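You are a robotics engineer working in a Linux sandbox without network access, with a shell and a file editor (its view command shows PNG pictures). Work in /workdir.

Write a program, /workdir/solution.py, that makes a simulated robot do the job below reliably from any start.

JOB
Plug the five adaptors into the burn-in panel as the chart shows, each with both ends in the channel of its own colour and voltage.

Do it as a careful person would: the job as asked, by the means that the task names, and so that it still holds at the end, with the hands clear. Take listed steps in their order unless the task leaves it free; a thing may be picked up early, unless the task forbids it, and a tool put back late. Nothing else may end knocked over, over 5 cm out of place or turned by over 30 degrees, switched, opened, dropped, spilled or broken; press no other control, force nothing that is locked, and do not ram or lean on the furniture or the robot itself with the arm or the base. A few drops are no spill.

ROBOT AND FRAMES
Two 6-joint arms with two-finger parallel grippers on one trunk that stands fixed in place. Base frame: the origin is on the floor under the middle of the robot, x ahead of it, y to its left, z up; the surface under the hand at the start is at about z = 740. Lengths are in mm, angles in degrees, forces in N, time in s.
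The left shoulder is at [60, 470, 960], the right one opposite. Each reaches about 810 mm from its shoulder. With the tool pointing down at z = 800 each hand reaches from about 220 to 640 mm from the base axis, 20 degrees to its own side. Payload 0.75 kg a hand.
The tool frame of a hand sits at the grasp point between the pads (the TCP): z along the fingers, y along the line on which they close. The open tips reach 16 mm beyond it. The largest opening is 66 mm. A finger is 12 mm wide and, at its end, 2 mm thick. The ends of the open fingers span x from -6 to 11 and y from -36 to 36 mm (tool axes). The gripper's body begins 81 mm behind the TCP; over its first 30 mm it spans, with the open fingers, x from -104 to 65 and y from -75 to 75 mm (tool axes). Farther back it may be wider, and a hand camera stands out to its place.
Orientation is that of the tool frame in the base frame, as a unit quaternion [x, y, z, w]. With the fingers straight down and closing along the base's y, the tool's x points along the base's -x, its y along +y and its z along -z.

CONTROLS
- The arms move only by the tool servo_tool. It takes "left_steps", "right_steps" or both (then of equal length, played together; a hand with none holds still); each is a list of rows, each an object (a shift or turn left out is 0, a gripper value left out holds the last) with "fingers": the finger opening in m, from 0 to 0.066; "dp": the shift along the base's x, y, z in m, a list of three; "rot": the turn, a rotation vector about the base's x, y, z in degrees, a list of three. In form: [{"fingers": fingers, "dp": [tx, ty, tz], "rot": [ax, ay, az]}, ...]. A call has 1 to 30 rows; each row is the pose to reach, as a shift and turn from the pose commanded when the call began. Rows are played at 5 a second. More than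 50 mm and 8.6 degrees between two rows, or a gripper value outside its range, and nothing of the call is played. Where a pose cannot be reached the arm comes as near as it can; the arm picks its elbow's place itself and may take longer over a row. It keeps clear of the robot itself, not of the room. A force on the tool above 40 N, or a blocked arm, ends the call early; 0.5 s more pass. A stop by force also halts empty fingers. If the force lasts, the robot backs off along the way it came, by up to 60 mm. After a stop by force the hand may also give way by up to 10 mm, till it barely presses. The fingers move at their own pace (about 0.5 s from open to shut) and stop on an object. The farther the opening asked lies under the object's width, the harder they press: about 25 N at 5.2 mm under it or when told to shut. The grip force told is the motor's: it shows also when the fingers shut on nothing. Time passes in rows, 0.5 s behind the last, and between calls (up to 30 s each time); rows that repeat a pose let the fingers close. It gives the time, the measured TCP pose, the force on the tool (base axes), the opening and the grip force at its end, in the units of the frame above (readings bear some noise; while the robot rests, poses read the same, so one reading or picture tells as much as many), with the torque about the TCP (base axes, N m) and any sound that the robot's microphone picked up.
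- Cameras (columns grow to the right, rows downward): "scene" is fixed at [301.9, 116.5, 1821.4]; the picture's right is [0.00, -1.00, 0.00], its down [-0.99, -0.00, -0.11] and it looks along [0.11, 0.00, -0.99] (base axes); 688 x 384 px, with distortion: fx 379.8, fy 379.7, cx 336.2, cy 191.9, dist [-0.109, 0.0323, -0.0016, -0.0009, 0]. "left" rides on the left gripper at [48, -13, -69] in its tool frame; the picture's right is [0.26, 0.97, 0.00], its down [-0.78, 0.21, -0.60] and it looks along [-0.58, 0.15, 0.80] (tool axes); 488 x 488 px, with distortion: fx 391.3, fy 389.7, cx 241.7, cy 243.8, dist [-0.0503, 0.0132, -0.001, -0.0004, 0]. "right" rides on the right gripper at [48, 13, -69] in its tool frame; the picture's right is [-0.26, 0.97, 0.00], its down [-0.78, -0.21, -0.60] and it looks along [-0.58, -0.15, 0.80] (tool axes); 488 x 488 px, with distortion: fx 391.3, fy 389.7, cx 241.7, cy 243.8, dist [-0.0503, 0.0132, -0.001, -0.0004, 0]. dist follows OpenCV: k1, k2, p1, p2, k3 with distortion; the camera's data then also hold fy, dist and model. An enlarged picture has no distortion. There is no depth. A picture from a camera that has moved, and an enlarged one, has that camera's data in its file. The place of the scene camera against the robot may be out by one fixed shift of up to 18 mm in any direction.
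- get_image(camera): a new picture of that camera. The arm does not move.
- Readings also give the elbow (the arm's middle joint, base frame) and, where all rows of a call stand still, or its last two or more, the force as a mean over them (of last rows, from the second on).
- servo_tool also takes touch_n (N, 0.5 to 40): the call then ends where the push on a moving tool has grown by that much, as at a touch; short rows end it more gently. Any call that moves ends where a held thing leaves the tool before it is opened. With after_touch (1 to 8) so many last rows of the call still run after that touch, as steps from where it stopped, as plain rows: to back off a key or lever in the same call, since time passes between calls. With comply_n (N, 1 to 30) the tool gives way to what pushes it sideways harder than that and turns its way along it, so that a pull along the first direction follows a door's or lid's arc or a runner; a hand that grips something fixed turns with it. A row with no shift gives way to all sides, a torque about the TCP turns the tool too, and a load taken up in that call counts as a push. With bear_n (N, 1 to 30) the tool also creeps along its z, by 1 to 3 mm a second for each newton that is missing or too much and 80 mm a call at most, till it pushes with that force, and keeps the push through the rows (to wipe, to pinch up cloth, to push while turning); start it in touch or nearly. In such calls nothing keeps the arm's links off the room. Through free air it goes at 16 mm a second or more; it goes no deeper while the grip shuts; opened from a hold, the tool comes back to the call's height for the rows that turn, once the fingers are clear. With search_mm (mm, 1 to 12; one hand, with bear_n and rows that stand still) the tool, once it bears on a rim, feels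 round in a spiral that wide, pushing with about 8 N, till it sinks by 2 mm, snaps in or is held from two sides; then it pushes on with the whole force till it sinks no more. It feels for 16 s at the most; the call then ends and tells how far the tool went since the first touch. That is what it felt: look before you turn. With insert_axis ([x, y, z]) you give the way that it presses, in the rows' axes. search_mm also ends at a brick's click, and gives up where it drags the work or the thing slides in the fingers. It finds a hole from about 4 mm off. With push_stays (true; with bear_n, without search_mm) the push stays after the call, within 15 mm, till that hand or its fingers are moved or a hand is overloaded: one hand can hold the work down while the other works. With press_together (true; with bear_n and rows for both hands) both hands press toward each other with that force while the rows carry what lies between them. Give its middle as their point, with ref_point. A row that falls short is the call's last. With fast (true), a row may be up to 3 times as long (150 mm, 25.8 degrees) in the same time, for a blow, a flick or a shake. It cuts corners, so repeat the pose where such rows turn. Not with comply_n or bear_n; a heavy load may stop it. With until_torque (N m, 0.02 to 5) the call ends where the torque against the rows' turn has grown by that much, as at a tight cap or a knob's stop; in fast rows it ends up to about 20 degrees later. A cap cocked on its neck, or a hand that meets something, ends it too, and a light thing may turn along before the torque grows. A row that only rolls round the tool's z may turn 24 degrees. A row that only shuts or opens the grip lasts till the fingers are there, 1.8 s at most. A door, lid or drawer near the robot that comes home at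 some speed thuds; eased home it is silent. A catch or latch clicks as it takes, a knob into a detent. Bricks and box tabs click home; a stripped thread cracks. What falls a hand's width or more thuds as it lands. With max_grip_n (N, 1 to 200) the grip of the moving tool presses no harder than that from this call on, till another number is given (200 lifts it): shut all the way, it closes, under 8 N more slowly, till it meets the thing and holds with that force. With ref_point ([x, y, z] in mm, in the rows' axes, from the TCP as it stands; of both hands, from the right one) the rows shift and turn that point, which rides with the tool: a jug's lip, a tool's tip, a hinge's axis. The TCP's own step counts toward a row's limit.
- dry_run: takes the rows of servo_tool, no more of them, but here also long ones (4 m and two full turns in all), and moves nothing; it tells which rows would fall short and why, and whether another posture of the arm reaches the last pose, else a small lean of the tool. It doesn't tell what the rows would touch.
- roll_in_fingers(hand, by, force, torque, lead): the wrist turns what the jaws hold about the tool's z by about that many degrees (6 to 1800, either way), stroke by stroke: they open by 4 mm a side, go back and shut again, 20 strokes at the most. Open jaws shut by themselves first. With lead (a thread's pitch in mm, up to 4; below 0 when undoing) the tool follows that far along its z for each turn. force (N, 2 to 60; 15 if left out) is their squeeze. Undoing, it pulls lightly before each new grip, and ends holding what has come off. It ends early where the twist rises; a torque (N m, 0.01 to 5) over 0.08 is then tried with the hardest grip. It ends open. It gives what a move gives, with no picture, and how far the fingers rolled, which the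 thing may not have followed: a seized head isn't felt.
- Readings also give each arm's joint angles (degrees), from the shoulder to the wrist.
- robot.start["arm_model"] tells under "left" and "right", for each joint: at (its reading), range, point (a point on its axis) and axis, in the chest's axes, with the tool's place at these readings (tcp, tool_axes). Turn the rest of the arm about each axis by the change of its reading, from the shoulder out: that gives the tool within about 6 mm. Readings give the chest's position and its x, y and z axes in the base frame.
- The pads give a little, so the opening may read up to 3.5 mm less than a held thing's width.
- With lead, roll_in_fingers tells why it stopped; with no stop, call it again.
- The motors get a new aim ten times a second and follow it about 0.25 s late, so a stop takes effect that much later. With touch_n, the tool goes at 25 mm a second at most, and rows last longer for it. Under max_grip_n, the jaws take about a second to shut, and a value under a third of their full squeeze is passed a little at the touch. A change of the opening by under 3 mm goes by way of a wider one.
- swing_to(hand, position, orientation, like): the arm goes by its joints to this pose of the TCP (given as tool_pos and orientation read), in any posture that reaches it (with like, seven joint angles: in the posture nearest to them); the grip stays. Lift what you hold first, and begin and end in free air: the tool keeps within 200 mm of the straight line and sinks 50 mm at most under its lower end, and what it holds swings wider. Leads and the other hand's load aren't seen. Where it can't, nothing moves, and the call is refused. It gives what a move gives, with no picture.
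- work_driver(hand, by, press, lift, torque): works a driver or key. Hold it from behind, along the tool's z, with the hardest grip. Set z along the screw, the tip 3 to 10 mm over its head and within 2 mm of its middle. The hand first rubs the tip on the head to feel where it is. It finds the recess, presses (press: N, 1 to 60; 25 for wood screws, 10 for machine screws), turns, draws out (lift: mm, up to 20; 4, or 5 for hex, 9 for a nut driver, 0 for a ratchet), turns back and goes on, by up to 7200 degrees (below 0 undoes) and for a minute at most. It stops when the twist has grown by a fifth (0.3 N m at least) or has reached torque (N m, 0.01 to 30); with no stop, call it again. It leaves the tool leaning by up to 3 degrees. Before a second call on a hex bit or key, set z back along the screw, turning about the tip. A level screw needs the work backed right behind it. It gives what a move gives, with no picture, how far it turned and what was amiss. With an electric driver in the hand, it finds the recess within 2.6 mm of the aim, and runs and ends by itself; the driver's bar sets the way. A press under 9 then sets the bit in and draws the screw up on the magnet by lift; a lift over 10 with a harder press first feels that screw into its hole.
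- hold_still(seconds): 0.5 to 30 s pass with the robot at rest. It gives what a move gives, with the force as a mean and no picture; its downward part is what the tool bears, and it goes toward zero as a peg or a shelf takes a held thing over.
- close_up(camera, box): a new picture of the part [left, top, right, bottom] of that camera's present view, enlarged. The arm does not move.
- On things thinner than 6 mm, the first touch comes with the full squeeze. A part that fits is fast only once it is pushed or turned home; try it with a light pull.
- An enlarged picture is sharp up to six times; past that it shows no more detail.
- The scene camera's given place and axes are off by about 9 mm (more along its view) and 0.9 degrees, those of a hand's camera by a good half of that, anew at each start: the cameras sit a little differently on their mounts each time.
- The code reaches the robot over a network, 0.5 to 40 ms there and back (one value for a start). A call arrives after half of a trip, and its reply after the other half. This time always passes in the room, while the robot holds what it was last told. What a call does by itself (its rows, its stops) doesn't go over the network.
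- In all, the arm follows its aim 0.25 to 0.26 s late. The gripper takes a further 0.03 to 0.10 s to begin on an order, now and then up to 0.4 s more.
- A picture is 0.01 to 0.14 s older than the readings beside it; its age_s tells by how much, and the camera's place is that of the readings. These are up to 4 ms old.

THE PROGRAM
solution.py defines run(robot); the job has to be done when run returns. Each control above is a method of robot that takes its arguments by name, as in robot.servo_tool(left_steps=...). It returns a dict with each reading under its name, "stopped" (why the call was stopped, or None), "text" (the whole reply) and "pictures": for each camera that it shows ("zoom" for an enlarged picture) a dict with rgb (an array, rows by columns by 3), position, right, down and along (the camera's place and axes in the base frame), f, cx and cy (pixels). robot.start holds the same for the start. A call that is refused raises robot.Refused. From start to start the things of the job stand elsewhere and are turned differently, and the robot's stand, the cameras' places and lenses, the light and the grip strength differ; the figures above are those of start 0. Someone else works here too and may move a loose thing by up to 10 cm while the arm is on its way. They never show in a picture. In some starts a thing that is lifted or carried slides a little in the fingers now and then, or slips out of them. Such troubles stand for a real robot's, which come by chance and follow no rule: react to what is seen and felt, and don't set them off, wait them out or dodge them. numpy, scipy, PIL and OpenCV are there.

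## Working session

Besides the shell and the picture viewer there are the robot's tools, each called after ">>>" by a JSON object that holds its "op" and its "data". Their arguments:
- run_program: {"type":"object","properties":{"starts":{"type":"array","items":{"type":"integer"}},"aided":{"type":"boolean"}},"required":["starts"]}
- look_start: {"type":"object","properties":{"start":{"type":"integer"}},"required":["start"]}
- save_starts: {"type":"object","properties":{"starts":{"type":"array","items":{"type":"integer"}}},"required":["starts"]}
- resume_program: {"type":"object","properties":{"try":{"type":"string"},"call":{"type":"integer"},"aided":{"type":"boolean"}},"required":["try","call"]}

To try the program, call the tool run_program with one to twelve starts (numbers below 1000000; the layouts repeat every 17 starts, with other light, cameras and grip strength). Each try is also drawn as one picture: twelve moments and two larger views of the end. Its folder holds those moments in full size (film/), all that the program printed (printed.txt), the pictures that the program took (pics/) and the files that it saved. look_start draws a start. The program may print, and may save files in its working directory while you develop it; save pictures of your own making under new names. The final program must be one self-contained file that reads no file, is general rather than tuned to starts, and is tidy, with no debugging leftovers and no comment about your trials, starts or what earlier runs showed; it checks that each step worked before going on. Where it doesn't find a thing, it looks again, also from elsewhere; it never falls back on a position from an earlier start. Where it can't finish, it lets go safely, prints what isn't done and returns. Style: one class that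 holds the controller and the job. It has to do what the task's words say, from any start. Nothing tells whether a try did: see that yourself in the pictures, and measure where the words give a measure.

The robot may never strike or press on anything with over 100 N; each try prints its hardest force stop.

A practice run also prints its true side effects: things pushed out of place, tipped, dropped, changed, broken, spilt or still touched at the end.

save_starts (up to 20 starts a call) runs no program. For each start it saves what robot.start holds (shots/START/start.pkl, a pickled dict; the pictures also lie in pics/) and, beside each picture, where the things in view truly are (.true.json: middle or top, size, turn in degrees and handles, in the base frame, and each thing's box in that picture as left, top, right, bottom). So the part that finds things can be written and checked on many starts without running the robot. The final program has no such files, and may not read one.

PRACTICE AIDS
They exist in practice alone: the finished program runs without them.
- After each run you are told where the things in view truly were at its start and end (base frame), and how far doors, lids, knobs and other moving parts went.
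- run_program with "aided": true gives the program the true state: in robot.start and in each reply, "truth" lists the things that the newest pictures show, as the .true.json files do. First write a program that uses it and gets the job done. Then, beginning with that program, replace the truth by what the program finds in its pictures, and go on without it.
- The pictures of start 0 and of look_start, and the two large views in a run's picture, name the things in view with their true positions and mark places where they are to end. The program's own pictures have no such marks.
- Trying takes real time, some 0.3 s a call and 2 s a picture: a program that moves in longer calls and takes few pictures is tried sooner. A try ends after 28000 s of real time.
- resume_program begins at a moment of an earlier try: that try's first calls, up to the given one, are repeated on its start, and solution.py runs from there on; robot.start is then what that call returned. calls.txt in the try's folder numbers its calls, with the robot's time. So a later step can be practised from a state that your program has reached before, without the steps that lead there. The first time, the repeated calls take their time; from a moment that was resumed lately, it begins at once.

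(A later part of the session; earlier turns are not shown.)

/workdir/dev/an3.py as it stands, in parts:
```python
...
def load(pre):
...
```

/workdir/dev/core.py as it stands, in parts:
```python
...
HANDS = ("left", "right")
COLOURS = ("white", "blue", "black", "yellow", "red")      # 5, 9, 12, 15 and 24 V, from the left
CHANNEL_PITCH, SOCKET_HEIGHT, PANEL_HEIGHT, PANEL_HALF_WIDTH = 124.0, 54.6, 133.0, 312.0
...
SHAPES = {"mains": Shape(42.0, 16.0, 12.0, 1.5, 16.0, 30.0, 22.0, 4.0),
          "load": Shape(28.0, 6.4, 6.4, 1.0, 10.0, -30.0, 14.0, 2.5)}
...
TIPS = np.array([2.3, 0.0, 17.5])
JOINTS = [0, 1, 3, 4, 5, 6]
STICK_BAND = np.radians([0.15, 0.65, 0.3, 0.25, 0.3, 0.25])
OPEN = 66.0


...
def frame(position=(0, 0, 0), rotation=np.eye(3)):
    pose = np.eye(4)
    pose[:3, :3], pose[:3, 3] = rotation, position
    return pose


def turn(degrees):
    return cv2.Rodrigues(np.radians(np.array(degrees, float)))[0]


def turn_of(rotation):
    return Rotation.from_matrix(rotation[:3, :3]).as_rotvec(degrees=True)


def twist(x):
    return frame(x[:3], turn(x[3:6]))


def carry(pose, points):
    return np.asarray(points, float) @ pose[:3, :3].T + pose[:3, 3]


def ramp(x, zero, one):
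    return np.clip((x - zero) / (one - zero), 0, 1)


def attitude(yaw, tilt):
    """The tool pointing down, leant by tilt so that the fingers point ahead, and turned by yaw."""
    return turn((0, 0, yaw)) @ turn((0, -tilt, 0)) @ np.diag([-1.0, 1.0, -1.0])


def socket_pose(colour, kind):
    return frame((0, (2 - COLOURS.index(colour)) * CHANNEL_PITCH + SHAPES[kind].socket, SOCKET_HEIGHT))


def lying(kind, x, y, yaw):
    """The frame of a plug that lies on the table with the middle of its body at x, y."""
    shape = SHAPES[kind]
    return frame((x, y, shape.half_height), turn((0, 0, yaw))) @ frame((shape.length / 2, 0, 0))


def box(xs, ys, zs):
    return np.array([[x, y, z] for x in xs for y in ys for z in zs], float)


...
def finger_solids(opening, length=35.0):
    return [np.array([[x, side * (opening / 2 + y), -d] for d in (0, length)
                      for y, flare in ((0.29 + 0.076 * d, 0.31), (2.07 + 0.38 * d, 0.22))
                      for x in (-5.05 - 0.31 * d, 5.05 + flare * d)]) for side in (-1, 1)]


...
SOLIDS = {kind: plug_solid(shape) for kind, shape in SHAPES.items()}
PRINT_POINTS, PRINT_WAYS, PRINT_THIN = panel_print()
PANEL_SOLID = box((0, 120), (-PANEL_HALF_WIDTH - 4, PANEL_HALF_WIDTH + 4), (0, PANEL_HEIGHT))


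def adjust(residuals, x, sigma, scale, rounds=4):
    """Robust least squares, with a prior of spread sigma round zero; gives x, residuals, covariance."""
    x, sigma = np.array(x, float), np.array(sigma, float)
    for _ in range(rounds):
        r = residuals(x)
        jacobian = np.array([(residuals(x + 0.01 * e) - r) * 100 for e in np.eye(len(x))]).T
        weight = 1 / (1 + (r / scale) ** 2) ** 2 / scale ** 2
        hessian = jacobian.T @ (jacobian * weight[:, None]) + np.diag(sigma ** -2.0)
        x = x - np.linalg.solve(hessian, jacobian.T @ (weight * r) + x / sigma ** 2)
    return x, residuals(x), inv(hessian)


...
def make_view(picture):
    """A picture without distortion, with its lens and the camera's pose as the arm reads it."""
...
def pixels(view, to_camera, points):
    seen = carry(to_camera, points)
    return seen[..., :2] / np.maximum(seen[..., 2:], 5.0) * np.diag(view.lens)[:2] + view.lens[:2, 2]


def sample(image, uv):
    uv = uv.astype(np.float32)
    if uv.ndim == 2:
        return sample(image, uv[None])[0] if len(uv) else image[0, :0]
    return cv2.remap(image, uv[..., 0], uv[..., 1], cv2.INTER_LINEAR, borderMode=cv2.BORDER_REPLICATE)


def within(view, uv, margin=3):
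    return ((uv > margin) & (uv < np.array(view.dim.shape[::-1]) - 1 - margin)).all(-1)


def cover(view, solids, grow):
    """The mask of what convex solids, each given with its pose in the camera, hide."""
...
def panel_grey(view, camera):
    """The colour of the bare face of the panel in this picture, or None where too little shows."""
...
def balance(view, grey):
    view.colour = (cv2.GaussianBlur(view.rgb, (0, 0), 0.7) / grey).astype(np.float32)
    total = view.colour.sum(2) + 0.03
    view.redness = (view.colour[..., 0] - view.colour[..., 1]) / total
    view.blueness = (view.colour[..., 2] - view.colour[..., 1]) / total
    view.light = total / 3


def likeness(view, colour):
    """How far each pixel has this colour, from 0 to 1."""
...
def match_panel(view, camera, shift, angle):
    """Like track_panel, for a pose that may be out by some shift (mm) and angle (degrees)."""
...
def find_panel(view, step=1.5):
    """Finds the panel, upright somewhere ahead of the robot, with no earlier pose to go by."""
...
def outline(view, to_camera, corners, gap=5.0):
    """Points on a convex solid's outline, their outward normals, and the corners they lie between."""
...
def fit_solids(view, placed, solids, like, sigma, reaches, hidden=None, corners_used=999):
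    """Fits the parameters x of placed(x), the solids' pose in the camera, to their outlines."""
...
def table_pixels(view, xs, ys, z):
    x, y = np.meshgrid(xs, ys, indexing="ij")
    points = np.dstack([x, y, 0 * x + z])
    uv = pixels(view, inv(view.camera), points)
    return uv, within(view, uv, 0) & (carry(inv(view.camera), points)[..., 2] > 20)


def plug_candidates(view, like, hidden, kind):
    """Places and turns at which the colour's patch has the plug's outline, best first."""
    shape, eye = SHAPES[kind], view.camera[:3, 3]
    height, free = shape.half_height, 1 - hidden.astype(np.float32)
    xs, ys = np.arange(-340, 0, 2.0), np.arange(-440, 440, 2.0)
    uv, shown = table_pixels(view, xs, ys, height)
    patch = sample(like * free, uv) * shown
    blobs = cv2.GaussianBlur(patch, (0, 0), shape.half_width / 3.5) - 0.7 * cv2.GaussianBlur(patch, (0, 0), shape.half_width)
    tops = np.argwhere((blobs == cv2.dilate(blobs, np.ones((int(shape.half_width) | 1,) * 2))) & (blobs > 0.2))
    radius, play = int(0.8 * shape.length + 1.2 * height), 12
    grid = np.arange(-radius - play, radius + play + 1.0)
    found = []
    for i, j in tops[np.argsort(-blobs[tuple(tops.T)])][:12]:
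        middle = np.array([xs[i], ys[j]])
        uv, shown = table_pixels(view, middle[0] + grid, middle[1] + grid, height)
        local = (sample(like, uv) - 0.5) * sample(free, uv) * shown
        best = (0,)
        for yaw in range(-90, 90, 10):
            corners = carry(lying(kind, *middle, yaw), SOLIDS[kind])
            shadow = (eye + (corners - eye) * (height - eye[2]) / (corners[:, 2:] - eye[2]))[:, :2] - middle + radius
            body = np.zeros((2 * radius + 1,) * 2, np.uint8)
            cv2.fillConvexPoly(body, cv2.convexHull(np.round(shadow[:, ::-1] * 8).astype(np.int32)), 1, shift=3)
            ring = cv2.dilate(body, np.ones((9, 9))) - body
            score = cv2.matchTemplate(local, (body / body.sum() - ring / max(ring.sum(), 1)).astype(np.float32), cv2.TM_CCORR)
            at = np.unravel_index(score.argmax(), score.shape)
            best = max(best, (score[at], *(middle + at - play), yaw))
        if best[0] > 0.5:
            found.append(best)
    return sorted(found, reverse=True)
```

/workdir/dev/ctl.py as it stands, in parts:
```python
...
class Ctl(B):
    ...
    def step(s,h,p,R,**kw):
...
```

```bash
cd /workdir/dev; python - <<'E'
s=open('core.py').read()
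s=s.replace('''STICK_BAND = np.radians([0.15, 0.65, 0.3, 0.25, 0.3, 0.25])
OPEN = 66.0
''','''STICK_BAND = np.radians([0.27, 0.66, 0.38, 0.08, 0.08, 0.08])      # how far a sliding joint trails its aim
STIFFNESS = np.array([172e3, 172e3, 166e3, 57e3, 57e3, 57e3])      # N mm per radian
OPEN, FINGER_PLAY = 66.0, 8.0
CRUISE = 92.0                                                      # finger tips above all plugs and leads
MAP_X, MAP_Y = np.arange(-340, 0, 2.0), np.arange(-480, 480, 2.0)
''')
s=s.replace('''def box(xs, ys, zs):''','''def hold_on(kind, tilt):
    """The hand's frame in the frame of a plug that it holds."""
    return frame((-SHAPES[kind].grip_back, 0, -SHAPES[kind].grip_down), attitude(0, tilt))


def lane(colour):
    """The y of the middle of a channel, along which its lead hangs once it is plugged in."""
    return (2 - COLOURS.index(colour)) * CHANNEL_PITCH


def box(xs, ys, zs):''')
s=s.replace("frame((0, (2 - COLOURS.index(colour)) * CHANNEL_PITCH + SHAPES[kind].socket, SOCKET_HEIGHT))","frame((0, lane(colour) + SHAPES[kind].socket, SOCKET_HEIGHT))")
s=s.replace('''PANEL_SOLID = box''','''GRIPPER_BODY = np.vstack([box(np.linspace(-102, -40, 8), (-22, 22), [-98]), box([-20], (-75, 75), [-80])])
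PANEL_SOLID = box''')
s=s.replace('''    xs, ys = np.arange(-340, 0, 2.0), np.arange(-440, 440, 2.0)
    uv, shown = table_pixels(view, xs, ys, height)''','''    uv, shown = table_pixels(view, MAP_X, MAP_Y, height)''').replace("np.array([xs[i], ys[j]])","np.array([MAP_X[i], MAP_Y[j]])")
s=s.replace("def plug_candidates(view, like, hidden, kind):","def plug_candidates(view, like, kind):").replace("1 - hidden.astype(np.float32)","1 - view.off_table.astype(np.float32)")
s+='''

def fit_plug(view, plug, pose, sigma, reaches, hidden):
    """Fits a plug's pose, shifted and turned about its middle within sigma, to its outline."""
    colour, kind = plug
    middle = frame((-SHAPES[kind].length / 2, 0, 0))
    to_camera, back = inv(view.camera) @ pose @ middle, inv(middle)
    scale = view.lens[0, 0] / norm(to_camera[:3, 3])
    fit = fit_solids(view, lambda x: to_camera @ twist(x) @ back, [SOLIDS[kind]], likeness(view, colour), sigma,
                     [2 + reach * scale for reach in reaches], hidden)
    fit.pose = pose @ middle @ twist(fit.x) @ back
    return fit


def fit_lying(view, plug, pose):
    return fit_plug(view, plug, pose, [5, 5, 0.3 if view.anchored else 3, 0.1, 0.1, 10], (4, 2, 1, 0), view.off_table)


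def lead_cue(view, plug, pose):
    """How much the picture shows of a black sleeve and a lead behind the plug: 0 to 1, or None."""
    colour, kind = plug
    shape, to_camera = SHAPES[kind], inv(view.camera) @ pose
    hidden = view.off_table | cover(view, [(to_camera, SOLIDS[kind])], 1)
    fan = box([-1], np.linspace(-0.45, 0.45, 19), np.linspace(-0.3, 0, 3) * (kind == "mains"))
    shares = []
    for shade, distances, spread in (("black", (3, 5, 7), 0.3), (colour, (20, 24, 28, 32), 1)):
        uv = pixels(view, to_camera, np.array(distances)[:, None, None] * fan * [1, spread, spread] - [shape.length, 0, 0])
        shown = (within(view, uv) & (sample(hidden, uv) == 0)).mean(1) > 0.7
        shares.extend(sample(likeness(view, shade), uv).max(1)[shown])
    return np.mean(shares) if len(shares) > 1 else None


def find_lying(view, plug):
    """The best match for a plug that lies on the table, or None."""
    colour, kind = plug
    best = None
    for score, x, y, yaw in plug_candidates(view, likeness(view, colour), kind)[:3]:
        fit = fit_lying(view, plug, lying(kind, x, y, yaw))
        ways = (fit.pose, fit.pose @ frame((-SHAPES[kind].length, 0, 0), turn((0, 0, 180))))
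        cues = [0.5 if cue is None else cue for cue in (lead_cue(view, plug, way) for way in ways)]
        way = np.argmax([cue + 0.3 * pose[0, 0] for cue, pose in zip(cues, ways)])
        fit.pose, fit.score = ways[way], score + fit.share * fit.shown + 0.5 * cues[way]
        fit.parts = score, fit.share, fit.shown, cues[way], cues[1 - way]
        if fit.score > (best.score if best else 1.35):
            best = fit
    return best
'''
open('core.py','w').write(s)
E
cat > job.py <<'E'


# ---------------------------------------------------------------- the robot and the job

class Job:
    """A plug is named by (colour, kind).  A step that goes wrong raises RuntimeError, and is tried anew."""

    def __init__(self, robot):
        self.robot, self.reading = robot, dict(robot.start)
        self.arms = {hand: self.arm_model(hand) for hand in HANDS}
        self.places = {}                    # where the loose plugs were last seen
        self.plugged = set()
        self.cleared = set()                # channels whose lane has been made free
        self.bare = np.zeros((len(MAP_X), len(MAP_Y)), np.float32)      # where the table was seen to be bare

    # ------------------------------------------------------------ where the hands are

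    def arm_model(self, hand):
        told, chest = self.reading["arm_model"][hand], np.array(self.reading["chest position"], float)
        axes = np.array(told["axis"], float)[JOINTS]
        tool = frame(told["tcp"] + chest, Rotation.from_matrix(np.array(told["tool_axes"]).T).as_matrix())
        return SimpleNamespace(
            at=np.radians(told["at"])[JOINTS], limits=np.array(told["range"], float)[JOINTS], tool=tool,
            points=np.array(told["point"])[JOINTS] + chest, axes=axes / norm(axes, axis=1)[:, None],
            side=1 if hand == "left" else -1, slack=np.zeros(6), offset=np.zeros(3), skew=np.eye(3),
            mount=None, grey=None, plug=None, held=None)

    def forward(self, hand, joints):
        """The tool's pose in the base frame at these joint angles, and its Jacobian."""
        arm, pose, axes, points = self.arms[hand], np.eye(4), [], []
        for axis, point, angle in zip(arm.axes, arm.points, joints - arm.at):
            axes.append(pose[:3, :3] @ axis)
            points.append(carry(pose, point))
            rotation = turn(np.degrees(angle) * axis)
            pose = pose @ frame(point - rotation @ point, rotation)
        pose = pose @ arm.tool
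        return pose, np.vstack([np.cross(axes, pose[:3, 3] - points).T, np.transpose(axes)])

    def inverse(self, hand, tool, joints):
        """The joint angles near the given ones that reach the tool's pose, and how far they miss it."""
        weight = np.array([1, 1, 1, 200, 200, 200.0])
        for _ in range(30):
            pose, jacobian = self.forward(hand, joints)
            error = weight * np.r_[tool[:3, 3] - pose[:3, 3], np.radians(turn_of(tool @ inv(pose)))]
            if norm(error) < 0.02:
                break
            jacobian = jacobian * weight[:, None]
            change = np.linalg.solve(jacobian.T @ jacobian + 10 * np.eye(6), jacobian.T @ error)
            joints = joints + change * min(1, 0.4 / abs(change).max())
        return joints, norm(error)

    def tool(self, hand):
        return frame(self.reading[hand + "_tool_pos"], Rotation.from_quat(self.reading[hand + "_orientation"]).as_matrix())

    def joints(self, hand):
        return self.inverse(hand, self.tool(hand), np.radians(self.reading[hand + "_joint angles"])[JOINTS])[0]

    def opening(self, hand):
        return self.reading[hand + "_gripper_width"]

    def pose(self, hand):
        """The hand's frame: what the motors read, put right by what the camera last saw."""
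        arm = self.arms[hand]
        return frame(arm.offset) @ self.tool(hand) @ frame(TIPS, arm.skew)

    def tool_for(self, hand, pose):
        arm = self.arms[hand]
        return frame(-arm.offset) @ pose @ inv(frame(TIPS, arm.skew))

    def anchor(self, hand, camera):
        arm = self.arms[hand]
        true, read = camera @ inv(arm.mount), self.tool(hand) @ frame(TIPS)
        arm.offset, arm.skew = true[:3, 3] - read[:3, 3], read[:3, :3].T @ true[:3, :3]

    # ------------------------------------------------------------ moving

    def servo(self, hand, rows):
        self.reading.update(self.robot.servo_tool(**{hand + "_steps": rows}))
        arm = self.arms[hand]
        if arm.plug and self.opening(hand) < SHAPES[arm.plug[1]].half_width:
            self.places.pop(arm.plug, None)
            arm.plug = None
            arm.slack = 0 * arm.slack
            raise RuntimeError("the plug slipped out of the fingers")
        if self.reading["stopped"]:
            arm.slack = 0 * arm.slack
            raise RuntimeError(self.reading["stopped"])

    def grip(self, hand, opening):
        self.servo(hand, [{"fingers": opening / 1000}] * 2)

    def move(self, hand, *poses, fingers=None, push=None):
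        """Moves through the poses.  Each joint is aimed past the last by its friction, and by what it
        yields under a push (N) toward the panel; slack is how far its aim lies from where it is."""
        arm, joints = self.arms[hand], self.joints(hand)
        error = self.inverse(hand, self.tool_for(hand, poses[-1]), joints)[0] - joints
        aim = joints + np.where(abs(error) > STICK_BAND / 15, error + np.sign(error) * STICK_BAND,
                                np.clip(arm.slack, -STICK_BAND, STICK_BAND) / 2)
        aim += self.forward(hand, joints)[1][0] * (push or 0) / STIFFNESS
        path = [self.forward(hand, joints + arm.slack)[0], *(self.tool_for(hand, pose) for pose in poses[:-1]),
                self.forward(hand, aim)[0]]
        rows = rows_along(path, 8 if push is not None else 22 if arm.plug else 36)
        if fingers is not None:
            rows[len(rows) // 2]["fingers"] = fingers / 1000
        self.servo(hand, rows)
        moved = self.joints(hand) - joints
        arm.slack = aim - joints - moved
        if push is None:
            slid = ramp(np.degrees(abs(moved)), 0.05, 0.25) * (0.35 + 0.65 * ramp(np.degrees(abs(moved).max()), 2, 10))
            play = STICK_BAND + np.radians(0.4)
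            arm.slack = np.clip(arm.slack + slid * (np.sign(moved) * STICK_BAND - arm.slack), -play, play)

    def settle(self, hand, pose, tolerance, tries=4):
        for _ in range(tries):
            if (abs(self.pose(hand)[:3, 3] - pose[:3, 3]) < tolerance).all():
                break
            self.move(hand, pose)

    def travel(self, hand, pose, fingers=None):
        """Goes to the pose over the top of all plugs and leads."""
        def above(pose):
            x, y, z = pose[:3, 3]
            return frame((min(x, -60), y, max(z, CRUISE)), pose[:3, :3])

        here = self.pose(hand)
        far = norm((here - pose)[:2, 3]) > 30
        self.move(hand, *(above(end) for end in (here, pose) if far and end[2, 3] < CRUISE), pose, fingers=fingers)

    def rest(self, hand):
        pose = frame((-200, 270 if hand == "left" else -420, 190), attitude(0, 0))
        if norm((self.pose(hand) - pose)[:3, 3]) > 40:
            self.travel(hand, pose, OPEN)

    def give_way_to(self, hand):
        self.rest(HANDS[hand == "left"])

    # ------------------------------------------------------------ what the arms can reach

    def strain(self, hand, pose):
        """How awkward the pose is; infinite where it is out of reach or the gripper would meet the panel."""
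        arm = self.arms[hand]
        x, y, z = carry(pose, GRIPPER_BODY).T
        if np.max([-x, z - PANEL_HEIGHT, abs(y) - PANEL_HALF_WIDTH - 6], 0).min() < 3:
            return np.inf
        tool = self.tool_for(hand, pose)
        ahead, aside = (tool[:3, 3] - arm.points[0])[:2]
        bearing = -arm.side * np.degrees(np.arctan2(aside, ahead))
        joints, miss = self.inverse(hand, tool, np.radians([bearing, 35, 85, 0, 45, bearing]))
        joints = np.degrees(joints)
        spare = np.minimum(joints - arm.limits[:, 0], arm.limits[:, 1] - joints)
        if miss > 1 or (spare < [3, 3, 14, 10, 5, 10]).any():
            return np.inf
        return 3 * ramp(spare[1], 12, 3) + 3 * ramp(abs(joints[4]), 25, 5) + 2 * ramp(abs(joints[3]), 45, 110)

    def best_tilt(self, hand, kind, *places):
        """The easiest tilt at which the hand can hold a plug in all these places, or None."""
        best = (np.inf, None)
        for tilt in sorted(range(12, 43, 3), key=lambda tilt: abs(tilt - 25)):
            cost = abs(tilt - 25) / 12
            for place in places:
                if cost < best[0]:
                    cost += self.strain(hand, place @ hold_on(kind, tilt))
            best = (cost, tilt) if cost < best[0] else best
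        return best[1]

    def hands_for(self, y):
        """Both hands, the nearer to this y first."""
        return sorted(HANDS, key=lambda hand: abs(self.arms[hand].points[0, 1] + self.arms[hand].offset[1] - y))

    def middle(self):
        """The y that lies straight ahead of the robot, where both hands reach."""
        return np.mean([self.arms[hand].offset[1] for hand in HANDS])

    # ------------------------------------------------------------ looking

    def picture(self, hand):
        return make_view(self.robot.get_image(camera=hand)["pictures"][hand])

    def calibrate(self, hand):
        """Finds the panel, and how the camera sits on the hand."""
        arm, view = self.arms[hand], make_view(self.robot.start["pictures"][hand])
        for place in ((380, 260, 1020), (340, 150, 980), (400, 340, 1050), None):
            rated = inv(self.tool(hand) @ frame(TIPS)) @ view.read
            view.hidden = cover(view, [(inv(rated), solid) for solid in finger_solids(OPEN, 70)], 20)
            panel = find_panel(view) if self.opening(hand) > OPEN - 2 else None
            if panel:
                def mounted(x):
                    return frame(x[:3]) @ rated @ frame(rotation=turn(x[3:]))

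                arm.grey = panel_grey(view, panel.camera)
                fingers = fit_solids(view, lambda x: inv(mounted(x)), finger_solids(OPEN), likeness(view, "black"),
                                     [4, 4, 4, 0.3, 0.3, 0.3], (45, 35, 25, 18, 12, 8, 5, 3, 2), corners_used=4)
                if fingers.share > 0.6:
                    arm.mount = mounted(fingers.x)
                    return self.anchor(hand, panel.camera)
            if place is None:
                raise RuntimeError("the panel was not found")
            self.move(hand, frame(np.multiply(place, (1, arm.side, 1)), attitude(0, 0)), fingers=OPEN)
            view = self.picture(hand)

    def look(self, hand, doubt=(5, 2)):
        """Takes a picture, and puts the hand's pose right by the panel's print where enough of it shows."""
        arm, view = self.arms[hand], self.picture(hand)
        view.fingers = cover(view, [(inv(arm.mount), solid) for solid in finger_solids(self.opening(hand), 70)], 4)
        view.camera = self.pose(hand) @ arm.mount
        plugs = [(socket_pose(*plug), plug[1]) for plug in self.plugged]
        plugs += [(self.pose(hand) @ arm.held, arm.plug[1])] if arm.plug else []
        view.hidden = view.fingers | cover(view, [(inv(view.camera) @ pose, SOLIDS[kind]) for pose, kind in plugs], 5)
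        view.panel = match_panel(view, view.camera, *doubt)
        view.anchored = view.panel.count >= 25 and view.panel.share > 0.6
        if view.anchored:
            view.camera = view.panel.camera
            self.anchor(hand, view.camera)
            grey = panel_grey(view, view.camera)
            arm.grey = arm.grey if grey is None else grey
        balance(view, arm.grey)
        view.off_table = view.hidden | cover(view, [(inv(view.camera), PANEL_SOLID)], 1)
        uv, shown = table_pixels(view, MAP_X, MAP_Y, 2)
        shown &= sample(view.off_table, uv) == 0
        self.bare[shown] = sample(likeness(view, "table"), uv)[shown]
        return view

    def loose(self):
        return [(colour, kind) for colour in COLOURS for kind in SHAPES if (colour, kind) not in self.plugged]

    def survey(self, ys, x=-200):
        """Looks down on the table at each y, and notes where the loose plugs lie."""
        scores = {}
        for y in ys:
            hand = self.hands_for(y)[0]
            self.give_way_to(hand)
            self.travel(hand, frame((x, y, 170), attitude(0, 5)), OPEN)
            view = self.look(hand, (6, 2.5))
            for plug in self.loose():
                found = find_lying(view, plug)
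                if found and found.score > scores.get(plug, 0):
                    scores[plug], self.places[plug] = found.score, found.pose

    def search(self, plug):
        """Makes sure that the plug's place is known, looking from ever more sides."""
        for ys, x in (((200, 30, -150, -300), -200), ((-370, -220, -70, 110, 290), -140), ((260, 80, -80, -260), -270)):
            if plug not in self.places:
                self.survey(ys, x)
        if plug not in self.places:
            raise RuntimeError("the plug was not found")

    def measure_hold(self, hand):
        """Sees how the plug sits between the fingers, where it may have slid."""
        arm, view = self.arms[hand], self.look(hand)
        colour, kind = arm.plug
        hidden = view.fingers
        if colour == "black":
            hidden = hidden | cover(view, [(inv(view.camera) @ socket_pose(colour, "load"), box([0], (-9, 9), (-9, 9)))], 2)
        expected = self.pose(hand) @ arm.held
        fits = [fit_plug(view, arm.plug, expected, [3, 0.4, 3, 0.5, 4, 0.5], reaches, hidden)
                for reaches in ((1.5, 1, 0.5, 0), (7, 5, 3, 2, 1, 0.5, 0))]
        fit = fits[fits[1].count > fits[0].count + 2]
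        if fit.share > 0.6:
            arm.held = inv(self.pose(hand)) @ fit.pose
        return fit

    def measure_gap(self, hand, plug):
        """How far the plug stands out from home, or None where it does not show in its socket."""
        self.plugged.add(plug)
        view = self.look(hand)
        self.plugged.discard(plug)
        fit = max((fit_plug(view, plug, frame((-gap, 0, 0)) @ socket_pose(*plug), [3, 0.4, 0.4, 1, 1.5, 1], (2, 1, 0.5, 0), view.fingers)
                   for gap in (0, 3, 6)), key=lambda fit: fit.count)
        return (-fit.pose[0, 3] if view.anchored and fit.share > 0.4 else None), fit

    # ------------------------------------------------------------ handling a plug

    def close_on(self, hand, plug, place):
        """Shuts the fingers, and takes the plug to lie square between them."""
        arm, width = self.arms[hand], 2 * SHAPES[plug[1]].half_width
        self.grip(hand, 0)
        if not width - 3.6 < self.opening(hand) < width + 1:
            self.grip(hand, width + 2 * FINGER_PLAY)
            raise RuntimeError(f"the fingers shut to {self.opening(hand)} mm, not on the plug")
        grasp = inv(place) @ self.pose(hand)
        tilt = np.degrees(np.arctan2(grasp[0, 2], -grasp[2, 2]))
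        arm.plug, arm.held = plug, inv(frame(grasp[:3, 3] * [1, 0, 1], attitude(0, tilt)))

    def pick_up(self, hand, plug, tilt):
        shape, hold = SHAPES[plug[1]], hold_on(plug[1], tilt)
        self.give_way_to(hand)
        expected = self.places.pop(plug)
        self.travel(hand, expected @ hold @ frame((12, 0, -68)), OPEN)
        found = find_lying(self.look(hand), plug)
        if not found:
            raise RuntimeError("the plug is not where it was")
        self.places[plug] = found.pose
        if norm((found.pose - expected)[:2, 3]) > 25 or self.strain(hand, found.pose @ hold) == np.inf:
            raise RuntimeError("the plug has been moved")
        self.move(hand, found.pose @ hold @ frame((0, 0, -26)), fingers=2 * (shape.half_width + FINGER_PLAY))
        found = fit_lying(self.look(hand, (3, 1.5)), plug, self.places.pop(plug))
        if found.share < 0.4:
            raise RuntimeError("the plug has been moved")
        self.settle(hand, found.pose @ hold, (2, 2, 1.3))
        self.close_on(hand, plug, found.pose)

    def let_go(self, hand):
        """Opens the fingers, and draws back to where the camera sees the plug."""
        arm = self.arms[hand]
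        width, arm.plug = 2 * SHAPES[arm.plug[1]].half_width, None
        self.grip(hand, width + 2 * FINGER_PLAY)
        self.move(hand, self.pose(hand) @ frame((0, 0, -30)), self.pose(hand) @ frame((12, 0, -68)), fingers=OPEN)

    def lay_down(self, hand, place):
        arm = self.arms[hand]
        plug = arm.plug
        self.travel(hand, frame((0, 0, 25)) @ place @ inv(arm.held))
        self.measure_hold(hand)
        self.settle(hand, frame((0, 0, -0.5)) @ place @ inv(arm.held), (4, 4, 1.5), 2)
        self.let_go(hand)
        found = find_lying(self.look(hand), plug)
        if found:
            self.places[plug] = found.pose

    def depth(self, hand):
        """How deep the held plug's pins are in its socket, and how far to the left and above it."""
        arm = self.arms[hand]
        return (self.pose(hand) @ arm.held - socket_pose(*arm.plug))[:3, 3] + [SHAPES[arm.plug[1]].pins, 0, 0]

    def at_depth(self, hand, depth, aside=(0, 0)):
        """The hand's pose that gives the held plug this depth."""
        arm = self.arms[hand]
        return socket_pose(*arm.plug) @ frame((depth - SHAPES[arm.plug[1]].pins, *aside)) @ inv(arm.held)

    def find_way_in(self, hand, aside):
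        """Sets the pins on the socket and presses lightly; tells whether they went in."""
        self.settle(hand, self.at_depth(hand, -4.5, aside), 1.5)
        self.move(hand, self.at_depth(hand, -1.5, aside))
        for force in (0, 2, 5, 8):
            self.move(hand, self.at_depth(hand, max(self.depth(hand)[0], -1.5) + 2.5, aside), push=force)
            if self.depth(hand)[0] > 4.5:
                return True
        return False

    def press_home(self, hand):
        """Pushes ever harder till the plug goes no deeper; tells whether that is at its full depth."""
        pins, entry = SHAPES[self.arms[hand].plug[1]].pins, self.depth(hand)
        for force in (10, 14, 18, 21, 23, 25):
            before = self.depth(hand)[0]
            self.move(hand, self.at_depth(hand, min(before + 4, pins + 2), entry[1:]), push=force)
            depth = self.depth(hand)
            if norm((depth - entry)[1:]) > 3:
                return False
            if force > 20 and depth[0] < before + 0.4 or norm(self.reading[hand + "_contact_force"]) > 33:
                break
        self.move(hand, self.pose(hand), push=1)
        return depth[0] > pins - 3

    def draw_out(self, hand):
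        """Takes the held plug straight back from the panel."""
        for _ in range(3):
            depth = self.depth(hand)
            if depth[0] > -3:
                self.move(hand, self.at_depth(hand, -6, depth[1:]), push=-8 * (depth[0] > 4))

    def insert(self, hand):
        arm = self.arms[hand]
        for asides in (((0, 0), (0, 0), (0, 1.8), (0, -1.8)),
                       ((0, 0), (1.6, 0), (-1.6, 0), (0, 3.4), (0, -3.4)),
                       ((0, 0), (1.5, 2), (-1.5, -2), (-1.5, 2), (1.5, -2))):
            self.travel(hand, self.at_depth(hand, -22, (0, 28)))
            self.measure_hold(hand)
            self.move(hand, self.at_depth(hand, -12), self.at_depth(hand, -7))
            self.measure_hold(hand)
            for aside in asides:
                if self.find_way_in(hand, aside) and self.press_home(hand):
                    return
                self.draw_out(hand)
        raise RuntimeError("the plug did not go in")

    def confirm(self, hand, plug):
        """Sees whether the plug is fully home, and pushes it again where it is not."""
        tilt = self.best_tilt(hand, plug[1], socket_pose(*plug))
        hold = hold_on(plug[1], tilt)
        for shift in (0, 15, -15, 0):
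            self.settle(hand, socket_pose(*plug) @ hold @ frame((12, shift, -68)), 10, 1)
            gap, _ = self.measure_gap(hand, plug)
            if gap is not None and gap < 1.5:
                return self.plugged.add(plug)
            if gap is not None:
                place = frame((-gap, 0, 0)) @ socket_pose(*plug)
                self.move(hand, place @ hold @ frame((0, 0, -26)), fingers=2 * (SHAPES[plug[1]].half_width + FINGER_PLAY))
                self.settle(hand, place @ hold, 1.2)
                self.close_on(hand, plug, place)
                self.press_home(hand)
                self.let_go(hand)
        raise RuntimeError("the plug is not seen to be home")

    # ------------------------------------------------------------ making room

    def free_spot(self, plug, y, usable, lanes=()):
        """A bare place near this y for which usable(place) holds, away from other plugs and hanging leads."""
        colour, kind = plug
        shape = SHAPES[kind]
        across = np.linspace(-1, 1, 17)
        body = box(np.linspace(-shape.length - 8, shape.pins + 4, 16), across * (shape.half_width + 4), [0])
        fingers = box(np.linspace(-10, 10, 6) - shape.grip_back, across * (shape.half_width + FINGER_PLAY + 8), [0])
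        footprint = np.vstack([body, fingers]) + [shape.length / 2, 0, 0]
        spots = box(np.arange(-230, -70, 6), y + np.arange(-120, 121, 4), (0, -15, 15, -30, 30))
        ways = np.exp(1j * np.radians(spots[:, 2]))
        middles = spots[:, 0] + 1j * spots[:, 1]
        points = middles[:, None] + ways[:, None] * (footprint[:, 0] + 1j * footprint[:, 1])
        cost = 600 * (1 - sample(self.bare, np.dstack([points.imag - MAP_Y[0], points.real - MAP_X[0]]) / 2).mean(1))
        cost += abs(spots[:, 1] - y) + 0.25 * abs(spots[:, 0] + 110) + 0.8 * abs(spots[:, 2])
        for other, place in self.places.items():
            if other != plug:
                size = SHAPES[other[1]]
                seen = (complex(*carry(place, (-size.length / 2, 0, 0))[:2]) - middles) / ways
                behind, beside = -seen.real, abs(seen.imag) - size.half_width
                cost += 200 * ramp(beside, shape.half_width + 28, shape.half_width + 12) * ramp(abs(behind), 80, 60)
                cost += 60 * ramp(beside, 20, 5) * (behind > -200)
        for hanging in {colour for colour, _ in self.plugged} - {colour} | set(lanes):
            cost += 150 * ramp(abs(spots[:, 1] - lane(hanging)) - 30 - shape.half_width, 20, 6)
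        refused = []
        for x, y, yaw in spots[np.argsort(cost)]:
            if len(refused) > 60:
                break
            if not any(abs(x - a) + abs(y - b) + abs(yaw - c) / 2 < 14 for a, b, c in refused):
                if usable(lying(kind, x, y, yaw)):
                    return lying(kind, x, y, yaw)
                refused.append((x, y, yaw))
        raise RuntimeError("there is no place to lay the plug")

    def shift(self, plug, y, taker=None, lanes=()):
        """Lays a plug down near this y; with a taker, where that hand can take it on to its socket."""
        self.search(plug)
        kind, place = plug[1], self.places[plug]
        for hand in self.hands_for(place[1, 3]):
            if self.best_tilt(hand, kind, place) is not None:
                def usable(spot):
                    return (not taker or self.best_tilt(taker, kind, spot, socket_pose(*plug)) is not None) \
                        and self.best_tilt(hand, kind, spot, place) is not None

                spot = self.free_spot(plug, y, usable, lanes)
                self.pick_up(hand, plug, self.best_tilt(hand, kind, place, spot))
                return self.lay_down(hand, spot)
        self.places.pop(plug)
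        raise RuntimeError("no hand reaches the plug")

    def in_lane(self, y, margin=14):
        """The colours of the loose plugs that lie in a lane along this y."""
        return {colour for (colour, kind), place in self.places.items()
                if abs(carry(place, (-SHAPES[kind].length / 2, 0, 0))[1] - y) < 30 + SHAPES[kind].half_width + margin}

    def free_side(self, colour):
        """To which side (1 left, -1 right, 0 neither) what lies in the channel's lane can be moved."""
        in_the_way = self.in_lane(lane(colour)) - {colour}
        for side in (-1, 1):
            y = lane(colour) + side * CHANNEL_PITCH
            if len(in_the_way) == 1 and not self.in_lane(y, 0) - in_the_way and all(lane(done) != y for done, _ in self.plugged):
                return side
        return 0

    def clear_lane(self, colour):
        """Moves another adaptor from under the place where this one's lead will hang."""
        side = self.free_side(colour)
        for other in self.in_lane(lane(colour)) - {colour} if side else ():
            self.survey([lane(colour) + side * 60])
            for kind in sorted(SHAPES, key=lambda kind: -side * SHAPES[kind].socket):
                y = lane(colour) + side * 90 + SHAPES[kind].socket
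                if (other, kind) in self.places and side * (y - self.places[other, kind][1, 3]) > 10:
                    self.shift((other, kind), y, lanes=[colour])
        self.cleared.add(colour)

    # ------------------------------------------------------------ the job

    def plug_in(self, plug):
        socket = socket_pose(*plug)
        hand = self.hands_for(socket[1, 3])[0]
        self.search(plug)
        tilt = self.best_tilt(hand, plug[1], self.places[plug], socket)
        if tilt is None:
            near = self.hands_for(self.places[plug][1, 3])[0] == hand and abs(self.places[plug][1, 3] - self.middle()) > 80
            y = self.places[plug][1, 3] if near else self.middle()
            self.survey([y])
            return self.shift(plug, y, hand)
        self.pick_up(hand, plug, tilt)
        self.insert(hand)
        self.let_go(hand)
        self.confirm(hand, plug)

    def next_plug(self, plugs):
        """An adaptor that is begun is finished first.  Lanes that have to be cleared go while there is room;
        the lane in which the hands pass plugs to each other goes last.  The leading end goes first."""
        def rank(plug):
            colour, kind = plug
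            begun = colour in self.cleared
            blocked = bool(self.in_lane(lane(colour)) - {colour})
            passing = abs(lane(colour) - self.middle()) < CHANNEL_PITCH / 2
            ys = [place[1, 3] for (other, _), place in self.places.items() if other == colour]
            way = np.sign(lane(colour) - np.mean(ys)) if ys else 1
            return not begun, passing, 1 - blocked if self.free_side(colour) or not blocked else 2, lane(colour), -way * SHAPES[kind].socket

        return min(plugs, key=rank)

    def recover(self):
        """Lays down what a hand still holds, and lifts the hands clear."""
        for hand, arm in self.arms.items():
            for _ in range(3):
                try:
                    if arm.plug:
                        if self.pose(hand)[2, 3] > 35:
                            self.draw_out(hand)
                        held = arm.held
                        self.lay_down(hand, self.free_spot(arm.plug, self.pose(hand)[1, 3], lambda spot: self.strain(hand, spot @ inv(held)) < np.inf))
                    if self.pose(hand)[2, 3] < 60:
                        self.move(hand, self.pose(hand) @ frame((0, 0, -68)))
                    break
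                except (RuntimeError, self.robot.Refused) as trouble:
                    print(f"{hand} hand: {trouble}")

    def attempt(self, what, step, *arguments):
        try:
            step(*arguments)
            return True
        except (RuntimeError, self.robot.Refused) as trouble:
            print(f"{what}: {trouble}")
            self.recover()
            return False

    def advance(self, plug):
        if plug[0] not in self.cleared:
            self.clear_lane(plug[0])
        self.plug_in(plug)

    def check(self, plug):
        hand = self.hands_for(socket_pose(*plug)[1, 3])[0]
        self.give_way_to(hand)
        self.travel(hand, socket_pose(*plug) @ hold_on(plug[1], self.best_tilt(hand, plug[1], socket_pose(*plug))) @ frame((12, 0, -68)), OPEN)
        self.confirm(hand, plug)

    def run(self):
        try:
            for hand in HANDS:
                self.calibrate(hand)
        except (RuntimeError, self.robot.Refused) as trouble:
            return print(f"Nothing is done: {trouble}")
        self.attempt("survey", self.survey, (200, 30, -150, -300))
        tries = dict.fromkeys(self.loose(), 10)
        for _ in range(3):
            while plugs := [plug for plug in self.loose() if tries[plug]]:
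                plug = self.next_plug(plugs)
                tries[plug] -= 1
                self.attempt(" ".join(plug), self.advance, plug)
            if all([self.attempt(" ".join(plug), self.check, plug)
                    for plug in sorted(self.plugged, key=lambda plug: socket_pose(*plug)[1, 3])]):
                break
        for hand in HANDS:
            self.attempt(hand + " hand", self.rest, hand)
        print("Not plugged in: " + ", ".join(map(" ".join, self.loose())) if self.loose() else "All five adaptors are plugged in.")


def run(robot):
    Job(robot).run()
E
python - <<'E'
s=open('core.py').read()
s=s.replace('''def adjust(residuals''','''def rows_along(path, pace):
    """Rows for servo_tool that go straight from pose to pose of the path, at about pace mm a row."""
    legs = [(start, end[:3, 3] - start[:3, 3], turn_of(end @ inv(start))) for start, end in zip(path, path[1:])]
    counts = np.array([max(norm(shift) / pace, norm(rotation) / 6, 0.1) for _, shift, rotation in legs])
    counts = np.ceil(counts * min(1, (30 - len(legs)) / counts.sum())).astype(int)
    return [{"dp": ((start[:3, 3] + shift * i / count - path[0][:3, 3]) / 1000).tolist(),
             "rot": turn_of(turn(rotation * i / count) @ start[:3, :3] @ path[0][:3, :3].T).tolist()}
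            for (start, shift, rotation), count in zip(legs, counts) for i in range(1, count + 1)]


def adjust(residuals''')
open('core.py','w').write(s)
E
cat > debug.py <<'E'


import pickle, time, os, traceback
np.set_printoptions(suppress=True, precision=1, linewidth=200)
class Debug(Job):
    def __init__(s, robot):
        super().__init__(robot); s.log=[]; s.rec=[]; s.stack=[]; s.out=open('trace.txt','w',buffering=1); s.npic=0
    def say(s,*a): print('%5.0f'%s.reading['time'],' '*len(s.stack),*a,file=s.out)
    def servo(s,hand,rows):
        try: super().servo(hand,rows)
        finally: s.rec.append((hand,rows,{},{k:v for k,v in s.reading.items() if k not in('pictures','arm_model','truth')},s.stack[-1] if s.stack else ''))
    def picture(s,hand):
        s.pic=s.robot.get_image(camera=hand)['pictures'][hand]; return make_view(s.pic)
    def look(s,hand,*a):
        before=s.pose(hand); arm=s.arms[hand]; guess=before@arm.mount; v=super().look(hand,*a); p=s.pose(hand)
        s.say('look',len(s.log),hand[0],v.panel.count,round(v.panel.share,2),'' if v.anchored else 'UNANCHORED',p[:3,3],'d',p[:3,3]-before[:3,3],turn_of(p@inv(before)))
        s.log.append(dict(tag=s.stack[-1] if s.stack else '',hand=hand,pic=dict(s.pic,rgb=cv2.imencode('.png',s.pic['rgb'])[1]),camera=v.camera,guess=guess,mount=arm.mount,opening=s.opening(hand),grey=arm.grey,plug=arm.plug,held=arm.held,plugged=set(s.plugged),anchored=v.anchored,places=dict(s.places),args=s.args,time=s.reading['time']))
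        return v
    def move(s,hand,*poses,**k):
        super().move(hand,*poses,**k); p=s.pose(hand); e=p[:3,3]-poses[-1][:3,3]; r=turn_of(p@inv(poses[-1]))
        if s.stack and s.stack[-1] in('find_way_in','press_home','draw_out'): s.say('.',k.get('push'),s.depth(hand),s.reading[hand+'_contact_force'])
        elif norm(e)>6 or norm(r)>2.5: s.say('MISS',hand,poses[-1][:3,3],e,r,s.reading[hand+'_joint angles'])
def short(a):
    if isinstance(a,np.ndarray) and a.shape==(4,4): return '(%.0f %.0f %.0f y%.0f)'%(*a[:3,3],np.degrees(np.arctan2(a[1,0],a[0,0])))
    if isinstance(a,SimpleNamespace): return 'fit x %s n %d share %.2f shown %.2f'%(a.x,a.count,a.share,a.shown)+(' '+short(a.pose) if hasattr(a,'pose') else '')+(' score %.2f %s'%(a.score,[round(float(p),2) for p in a.parts]) if hasattr(a,'parts') else '')
    if isinstance(a,tuple): return ' '.join(map(short,a))
    if isinstance(a,float): return '%.1f'%a
    return '' if callable(a) else str(a)
def wrap(name,enter):
    def f(s,*a,**k):
        if enter: s.say(name,short(a))
        s.stack.append(name); s.args=[x for x in a if not callable(x)]
        try: r=getattr(Job,name)(s,*a,**k)
        except RuntimeError as e:
            if not hasattr(e,'told'): e.told=1; s.say('TROUBLE',e)
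            raise
        finally: s.stack.pop()
        if r is not None: s.say(name,'->',short(r))
        if name=='close_on': s.say('grip',s.opening(a[0]),inv(s.arms[a[0]].held)[:3,3])
        if name=='survey': s.say(*[c[:3]+k[0]+short(p) for (c,k),p in s.places.items()])
        return r
    setattr(Debug,name,f)
for n in 'survey pick_up lay_down insert confirm clear_lane plug_in recover check calibrate'.split(): wrap(n,True)
for n in 'measure_hold measure_gap find_way_in press_home draw_out free_spot close_on'.split(): wrap(n,False)
def run(robot):
    global find_lying
    j=Debug(robot); inner=find_lying
    def find_lying(v,plug):
        r=inner(v,plug)
        if j.stack and j.stack[-1]!='survey': j.say('found',short(r))
        return r
    try: (EXPERIMENT if 'EXPERIMENT' in globals() else Debug.run)(j)
    finally:
        pickle.dump(j.log,open('log.pkl','wb'))
        pickle.dump((dict((k,v) for k,v in robot.start.items() if k!='pictures'),j.rec),open('rec.pkl','wb'))
E
cat > offl.py <<'E'
exec(open('core.py').read()); exec(open('job.py').read())
import pickle,glob,json,time,sys
np.set_printoptions(suppress=True,precision=1,linewidth=220)
def truth(s):
    t=json.load(open(glob.glob(f'../shots/{s}/pics/*scene*.true.json')[0])); return t if isinstance(t,list) else t.get('things',t)
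class Fake:
    Refused=KeyError
    def __init__(r,s): r.start=pickle.load(open(f'../shots/{s}/start.pkl','rb'))
    def get_image(r,camera): return r.start
E
cat > t1.py <<'E'
exec(open('offl.py').read())
for s in range(17):
    j=Job(Fake(s)); t=time.process_time(); T=[o for o in truth(s) if 'lead' not in o['name'] and 'centre' in o]
    for h in HANDS:
        j.calibrate(h); v=j.look(h); line=''
        for plug in j.loose():
            f=find_lying(v,plug)
            if f:
                sh=SHAPES[plug[1]]; c=carry(f.pose,((sh.pins-sh.length)/2,0,0))+[540,130,740]
                o=min((o for o in T if ('barrel' in o['name'])==(plug[1]=='load')),key=lambda o:norm(c-o['centre']))
                d=norm((c-o['centre'])[:2]); dy=(np.degrees(np.arctan2(f.pose[1,0],f.pose[0,0]))-90-o['yaw']+180)%360-180
                line+=' %s%s %.2f'%(plug[0][:3],plug[1][0],f.score)+('' if d<4 and abs(dy)<7 else '!!(%s %.0f %.0f %s)'%(c[:2],d,dy,np.round(np.array(f.parts)*100)))
        print(s,h[0],j.arms[h].offset,line)
print(time.process_time()-t)
E
python t1.py
```

```text
0 l [-539.9 -131.8 -740.4]  blum 1.60 blul 2.38
0 r [-540.  -128.2 -743. ]  whil 1.68!!([ 399.3 -235.7] 108 -14 [ 61.  67. 100.  80.  50.]) blam 2.08 blal 2.04 yelm 2.33 yell 2.18 redl 1.43!!([444.5 128.3] 42 4 [53. 64. 78. 80. 50.])
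1 l [-542.7 -137.  -740.6]  whim 2.35 whil 2.35 blum 2.25 blul 2.34 blam 1.92 blal 1.98 redm 2.27 redl 2.24
1 r [-542.2 -135.  -737. ]  whil 1.65!!([ 394.8 -235. ] 67 25 [ 63.  69. 100.  67.  50.]) blam 2.17 blal 2.09 yelm 2.31 redl 2.25
2 l [-538.  -124.9 -739.9]  whim 2.31 whil 2.12 blum 2.26 blul 2.14 redm 2.30 redl 2.20
2 r [-538.  -132.9 -742.4]  whil 1.60!!([ 408.9 -235.7] 94 10 [60. 77. 87. 67. 50.]) blam 1.83 blal 1.95 yelm 2.35 yell 2.14
3 l [-541.5 -130.  -740.8]  whim 2.32 whil 2.33 blum 2.26 blul 2.27 redm 1.89 redl 1.54!!([463.6 138.4] 63 3 [ 54.  60. 100.  80.  31.])
3 r [-544.8 -124.8 -736.9]  whil 1.37!!([ 387. -235.] 78 2 [56. 71. 78. 50.  0.]) blam 2.23 blal 2.17 yelm 2.38 yell 1.58 redl 2.21
4 l [-539.3 -132.5 -740.4]  blum 2.27 blul 2.40 redm 2.32 redl 1.44
4 r [-543.6 -130.4 -738.7]  whil 1.65!!([ 425.5 -235.7] 108 -4 [ 61.  71. 100.  67.  50.]) blam 1.95 blal 2.06 yelm 2.34 yell 2.37
5 l [-541.7 -125.8 -740.1]  whim 2.36 whil 2.22 blum 2.27 blul 2.13 redm 2.07 redl 2.31
5 r [-540.2 -131.7 -737.3]  whil 1.67!!([ 388.6 -235.2] 163 5 [ 63.  71. 100.  67.  50.]) blam 2.10 blal 2.03 yelm 2.29 yell 2.16
6 l [-542.4 -126.9 -738.7]  whim 2.36 whil 2.27 blum 2.26 blul 2.25 blam 1.39 blal 2.03 redm 2.25 redl 2.31
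6 r [-541.2 -129.2 -741.1]  whil 1.72!!([ 462.5 -235.8] 110 -24 [ 64.  69. 100.  80.  50.]) blam 2.03 blal 2.21 yelm 2.42 yell 2.40
7 l [-540.7 -135.5 -739.5]  whil 1.66!!([442.4 209.9] 4 0 [ 71.  59. 100.  71.  16.]) blum 2.24 blul 2.26
7 r [-535.7 -136.1 -741.8]  whil 1.66!!([ 403.8 -236. ] 77 28 [ 59.  74. 100.  67.  57.]) blam 1.84 blal 2.10 yelm 2.36 yell 2.21 redm 1.45!!([ 421.8 -300.9] 98 0 [ 60.  55. 100.  60.  11.]) redl 1.59!!([ 432.9 -299.6] 137 118 [ 53.  56. 100. 100.  18.])
8 l [-541.9 -129.7 -739.8]  whim 2.33 whil 2.03!!([466.5 232.7] 2 7 [ 79.  84. 100.  80.  17.]) blum 2.27 blul 2.25 redm 2.26 redl 1.43!!([481.9 187.6] 48 -29 [ 54.  56. 100.  68.  21.])
8 r [-540.7 -131.7 -739.2]  whil 1.63!!([ 433.1 -235.6] 78 -21 [ 63.  67. 100.  67.  50.]) blam 2.01 blal 2.20 yelm 2.41 yell 2.39
9 l [-535.5 -130.1 -742. ]  whim 2.32 whil 2.20 blum 2.24 blul 2.36 blam 1.58 redm 2.30 redl 1.62!!([494.2 176.5] 66 7 [ 51.  62. 100. 100.  24.])
9 r [-541.3 -125.7 -741.5]  whil 1.64!!([ 434.  -235.2] 102 -27 [64. 71. 94. 67. 50.]) blam 1.63 blal 2.06 yelm 2.41 yell 2.41 redl 1.55
10 l [-541.3 -123.  -739.9]  whim 2.34 whil 2.35 blum 2.26 blul 2.25 redm 2.27 redl 2.35
10 r [-543.5 -129.3 -740.4]  whil 1.51!!([ 548.8 -235.2] 76 -32 [ 56.  75.  92.  50. 100.]) blam 2.07 blal 2.08 yelm 1.99 yell 1.79
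11 l [-538.9 -127.4 -740.7]  whim 2.28 whil 1.81 blum 2.28 blul 2.23 redm 2.26 redl 1.69!!([476.  136.8] 59 91 [ 67.  81. 100.  41.   8.])
11 r [-547.1 -121.9 -737.5]  whil 1.59!!([ 412.8 -236.5] 92 17 [59. 71. 94. 67. 50.]) blam 1.71!!([445.4   0.7] 6 11 [ 72.  50. 100.  99.  22.]) blal 2.18 yelm 2.30 yell 2.16
12 l [-543.9 -131.9 -739.3]  whim 2.31 whil 2.34 blum 2.27 blul 2.17 redm 2.27 redl 2.36
12 r [-542.  -140.9 -736.7]  whil 1.64!!([ 385.8 -236.1] 129 -7 [57. 85. 87. 67. 50.]) blam 1.96 blal 2.03 yelm 2.34 yell 2.12
13 l [-537.5 -126.  -740.2]  whim 2.34 whil 2.17 blum 2.30 blul 2.19 redl 1.82
13 r [-541.5 -133.8 -739. ]  whil 1.73!!([ 412.3 -235.9] 110 -32 [ 62.  78. 100.  67.  67.]) blam 1.88 blal 1.90 yelm 2.38 yell 2.39 redl 1.68
14 l [-543.9 -128.2 -738.9]  whim 2.34 whil 2.20 blum 2.28 blul 2.35 redm 1.79 redl 2.28
14 r [-540.7 -124.9 -740.7]  whil 1.67!!([ 410.  -234.8] 126 -3 [ 63.  71. 100.  67.  50.]) blam 2.02 blal 2.17 yelm 2.29 yell 2.20 redl 2.24
15 l [-540.8 -130.8 -740. ]  whim 2.35 whil 2.09 blum 2.31 blul 2.38 redm 2.31 redl 2.20
15 r [-540.5 -140.4 -738.2]  whil 1.61!!([ 373.  -235.4] 97 10 [ 63.  65. 100.  67.  50.]) blam 2.12 blal 2.06 yelm 2.36 yell 2.24
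16 l [-540.4 -128.1 -740.1]  whim 2.31 whil 2.30 blum 2.28 blul 2.35 redm 1.87
16 r [-540.2 -127.  -741. ]  whil 1.66!!([ 448.2 -235.6] 40 27 [ 62.  71. 100.  67.  50.]) blam 2.03 blal 2.16 yelm 2.30 yell 1.73!!([ 456.8 -198.2] 4 -1 [ 61. 100.  62. 100.  50.]) redl 2.14
2.5975110159999986
```

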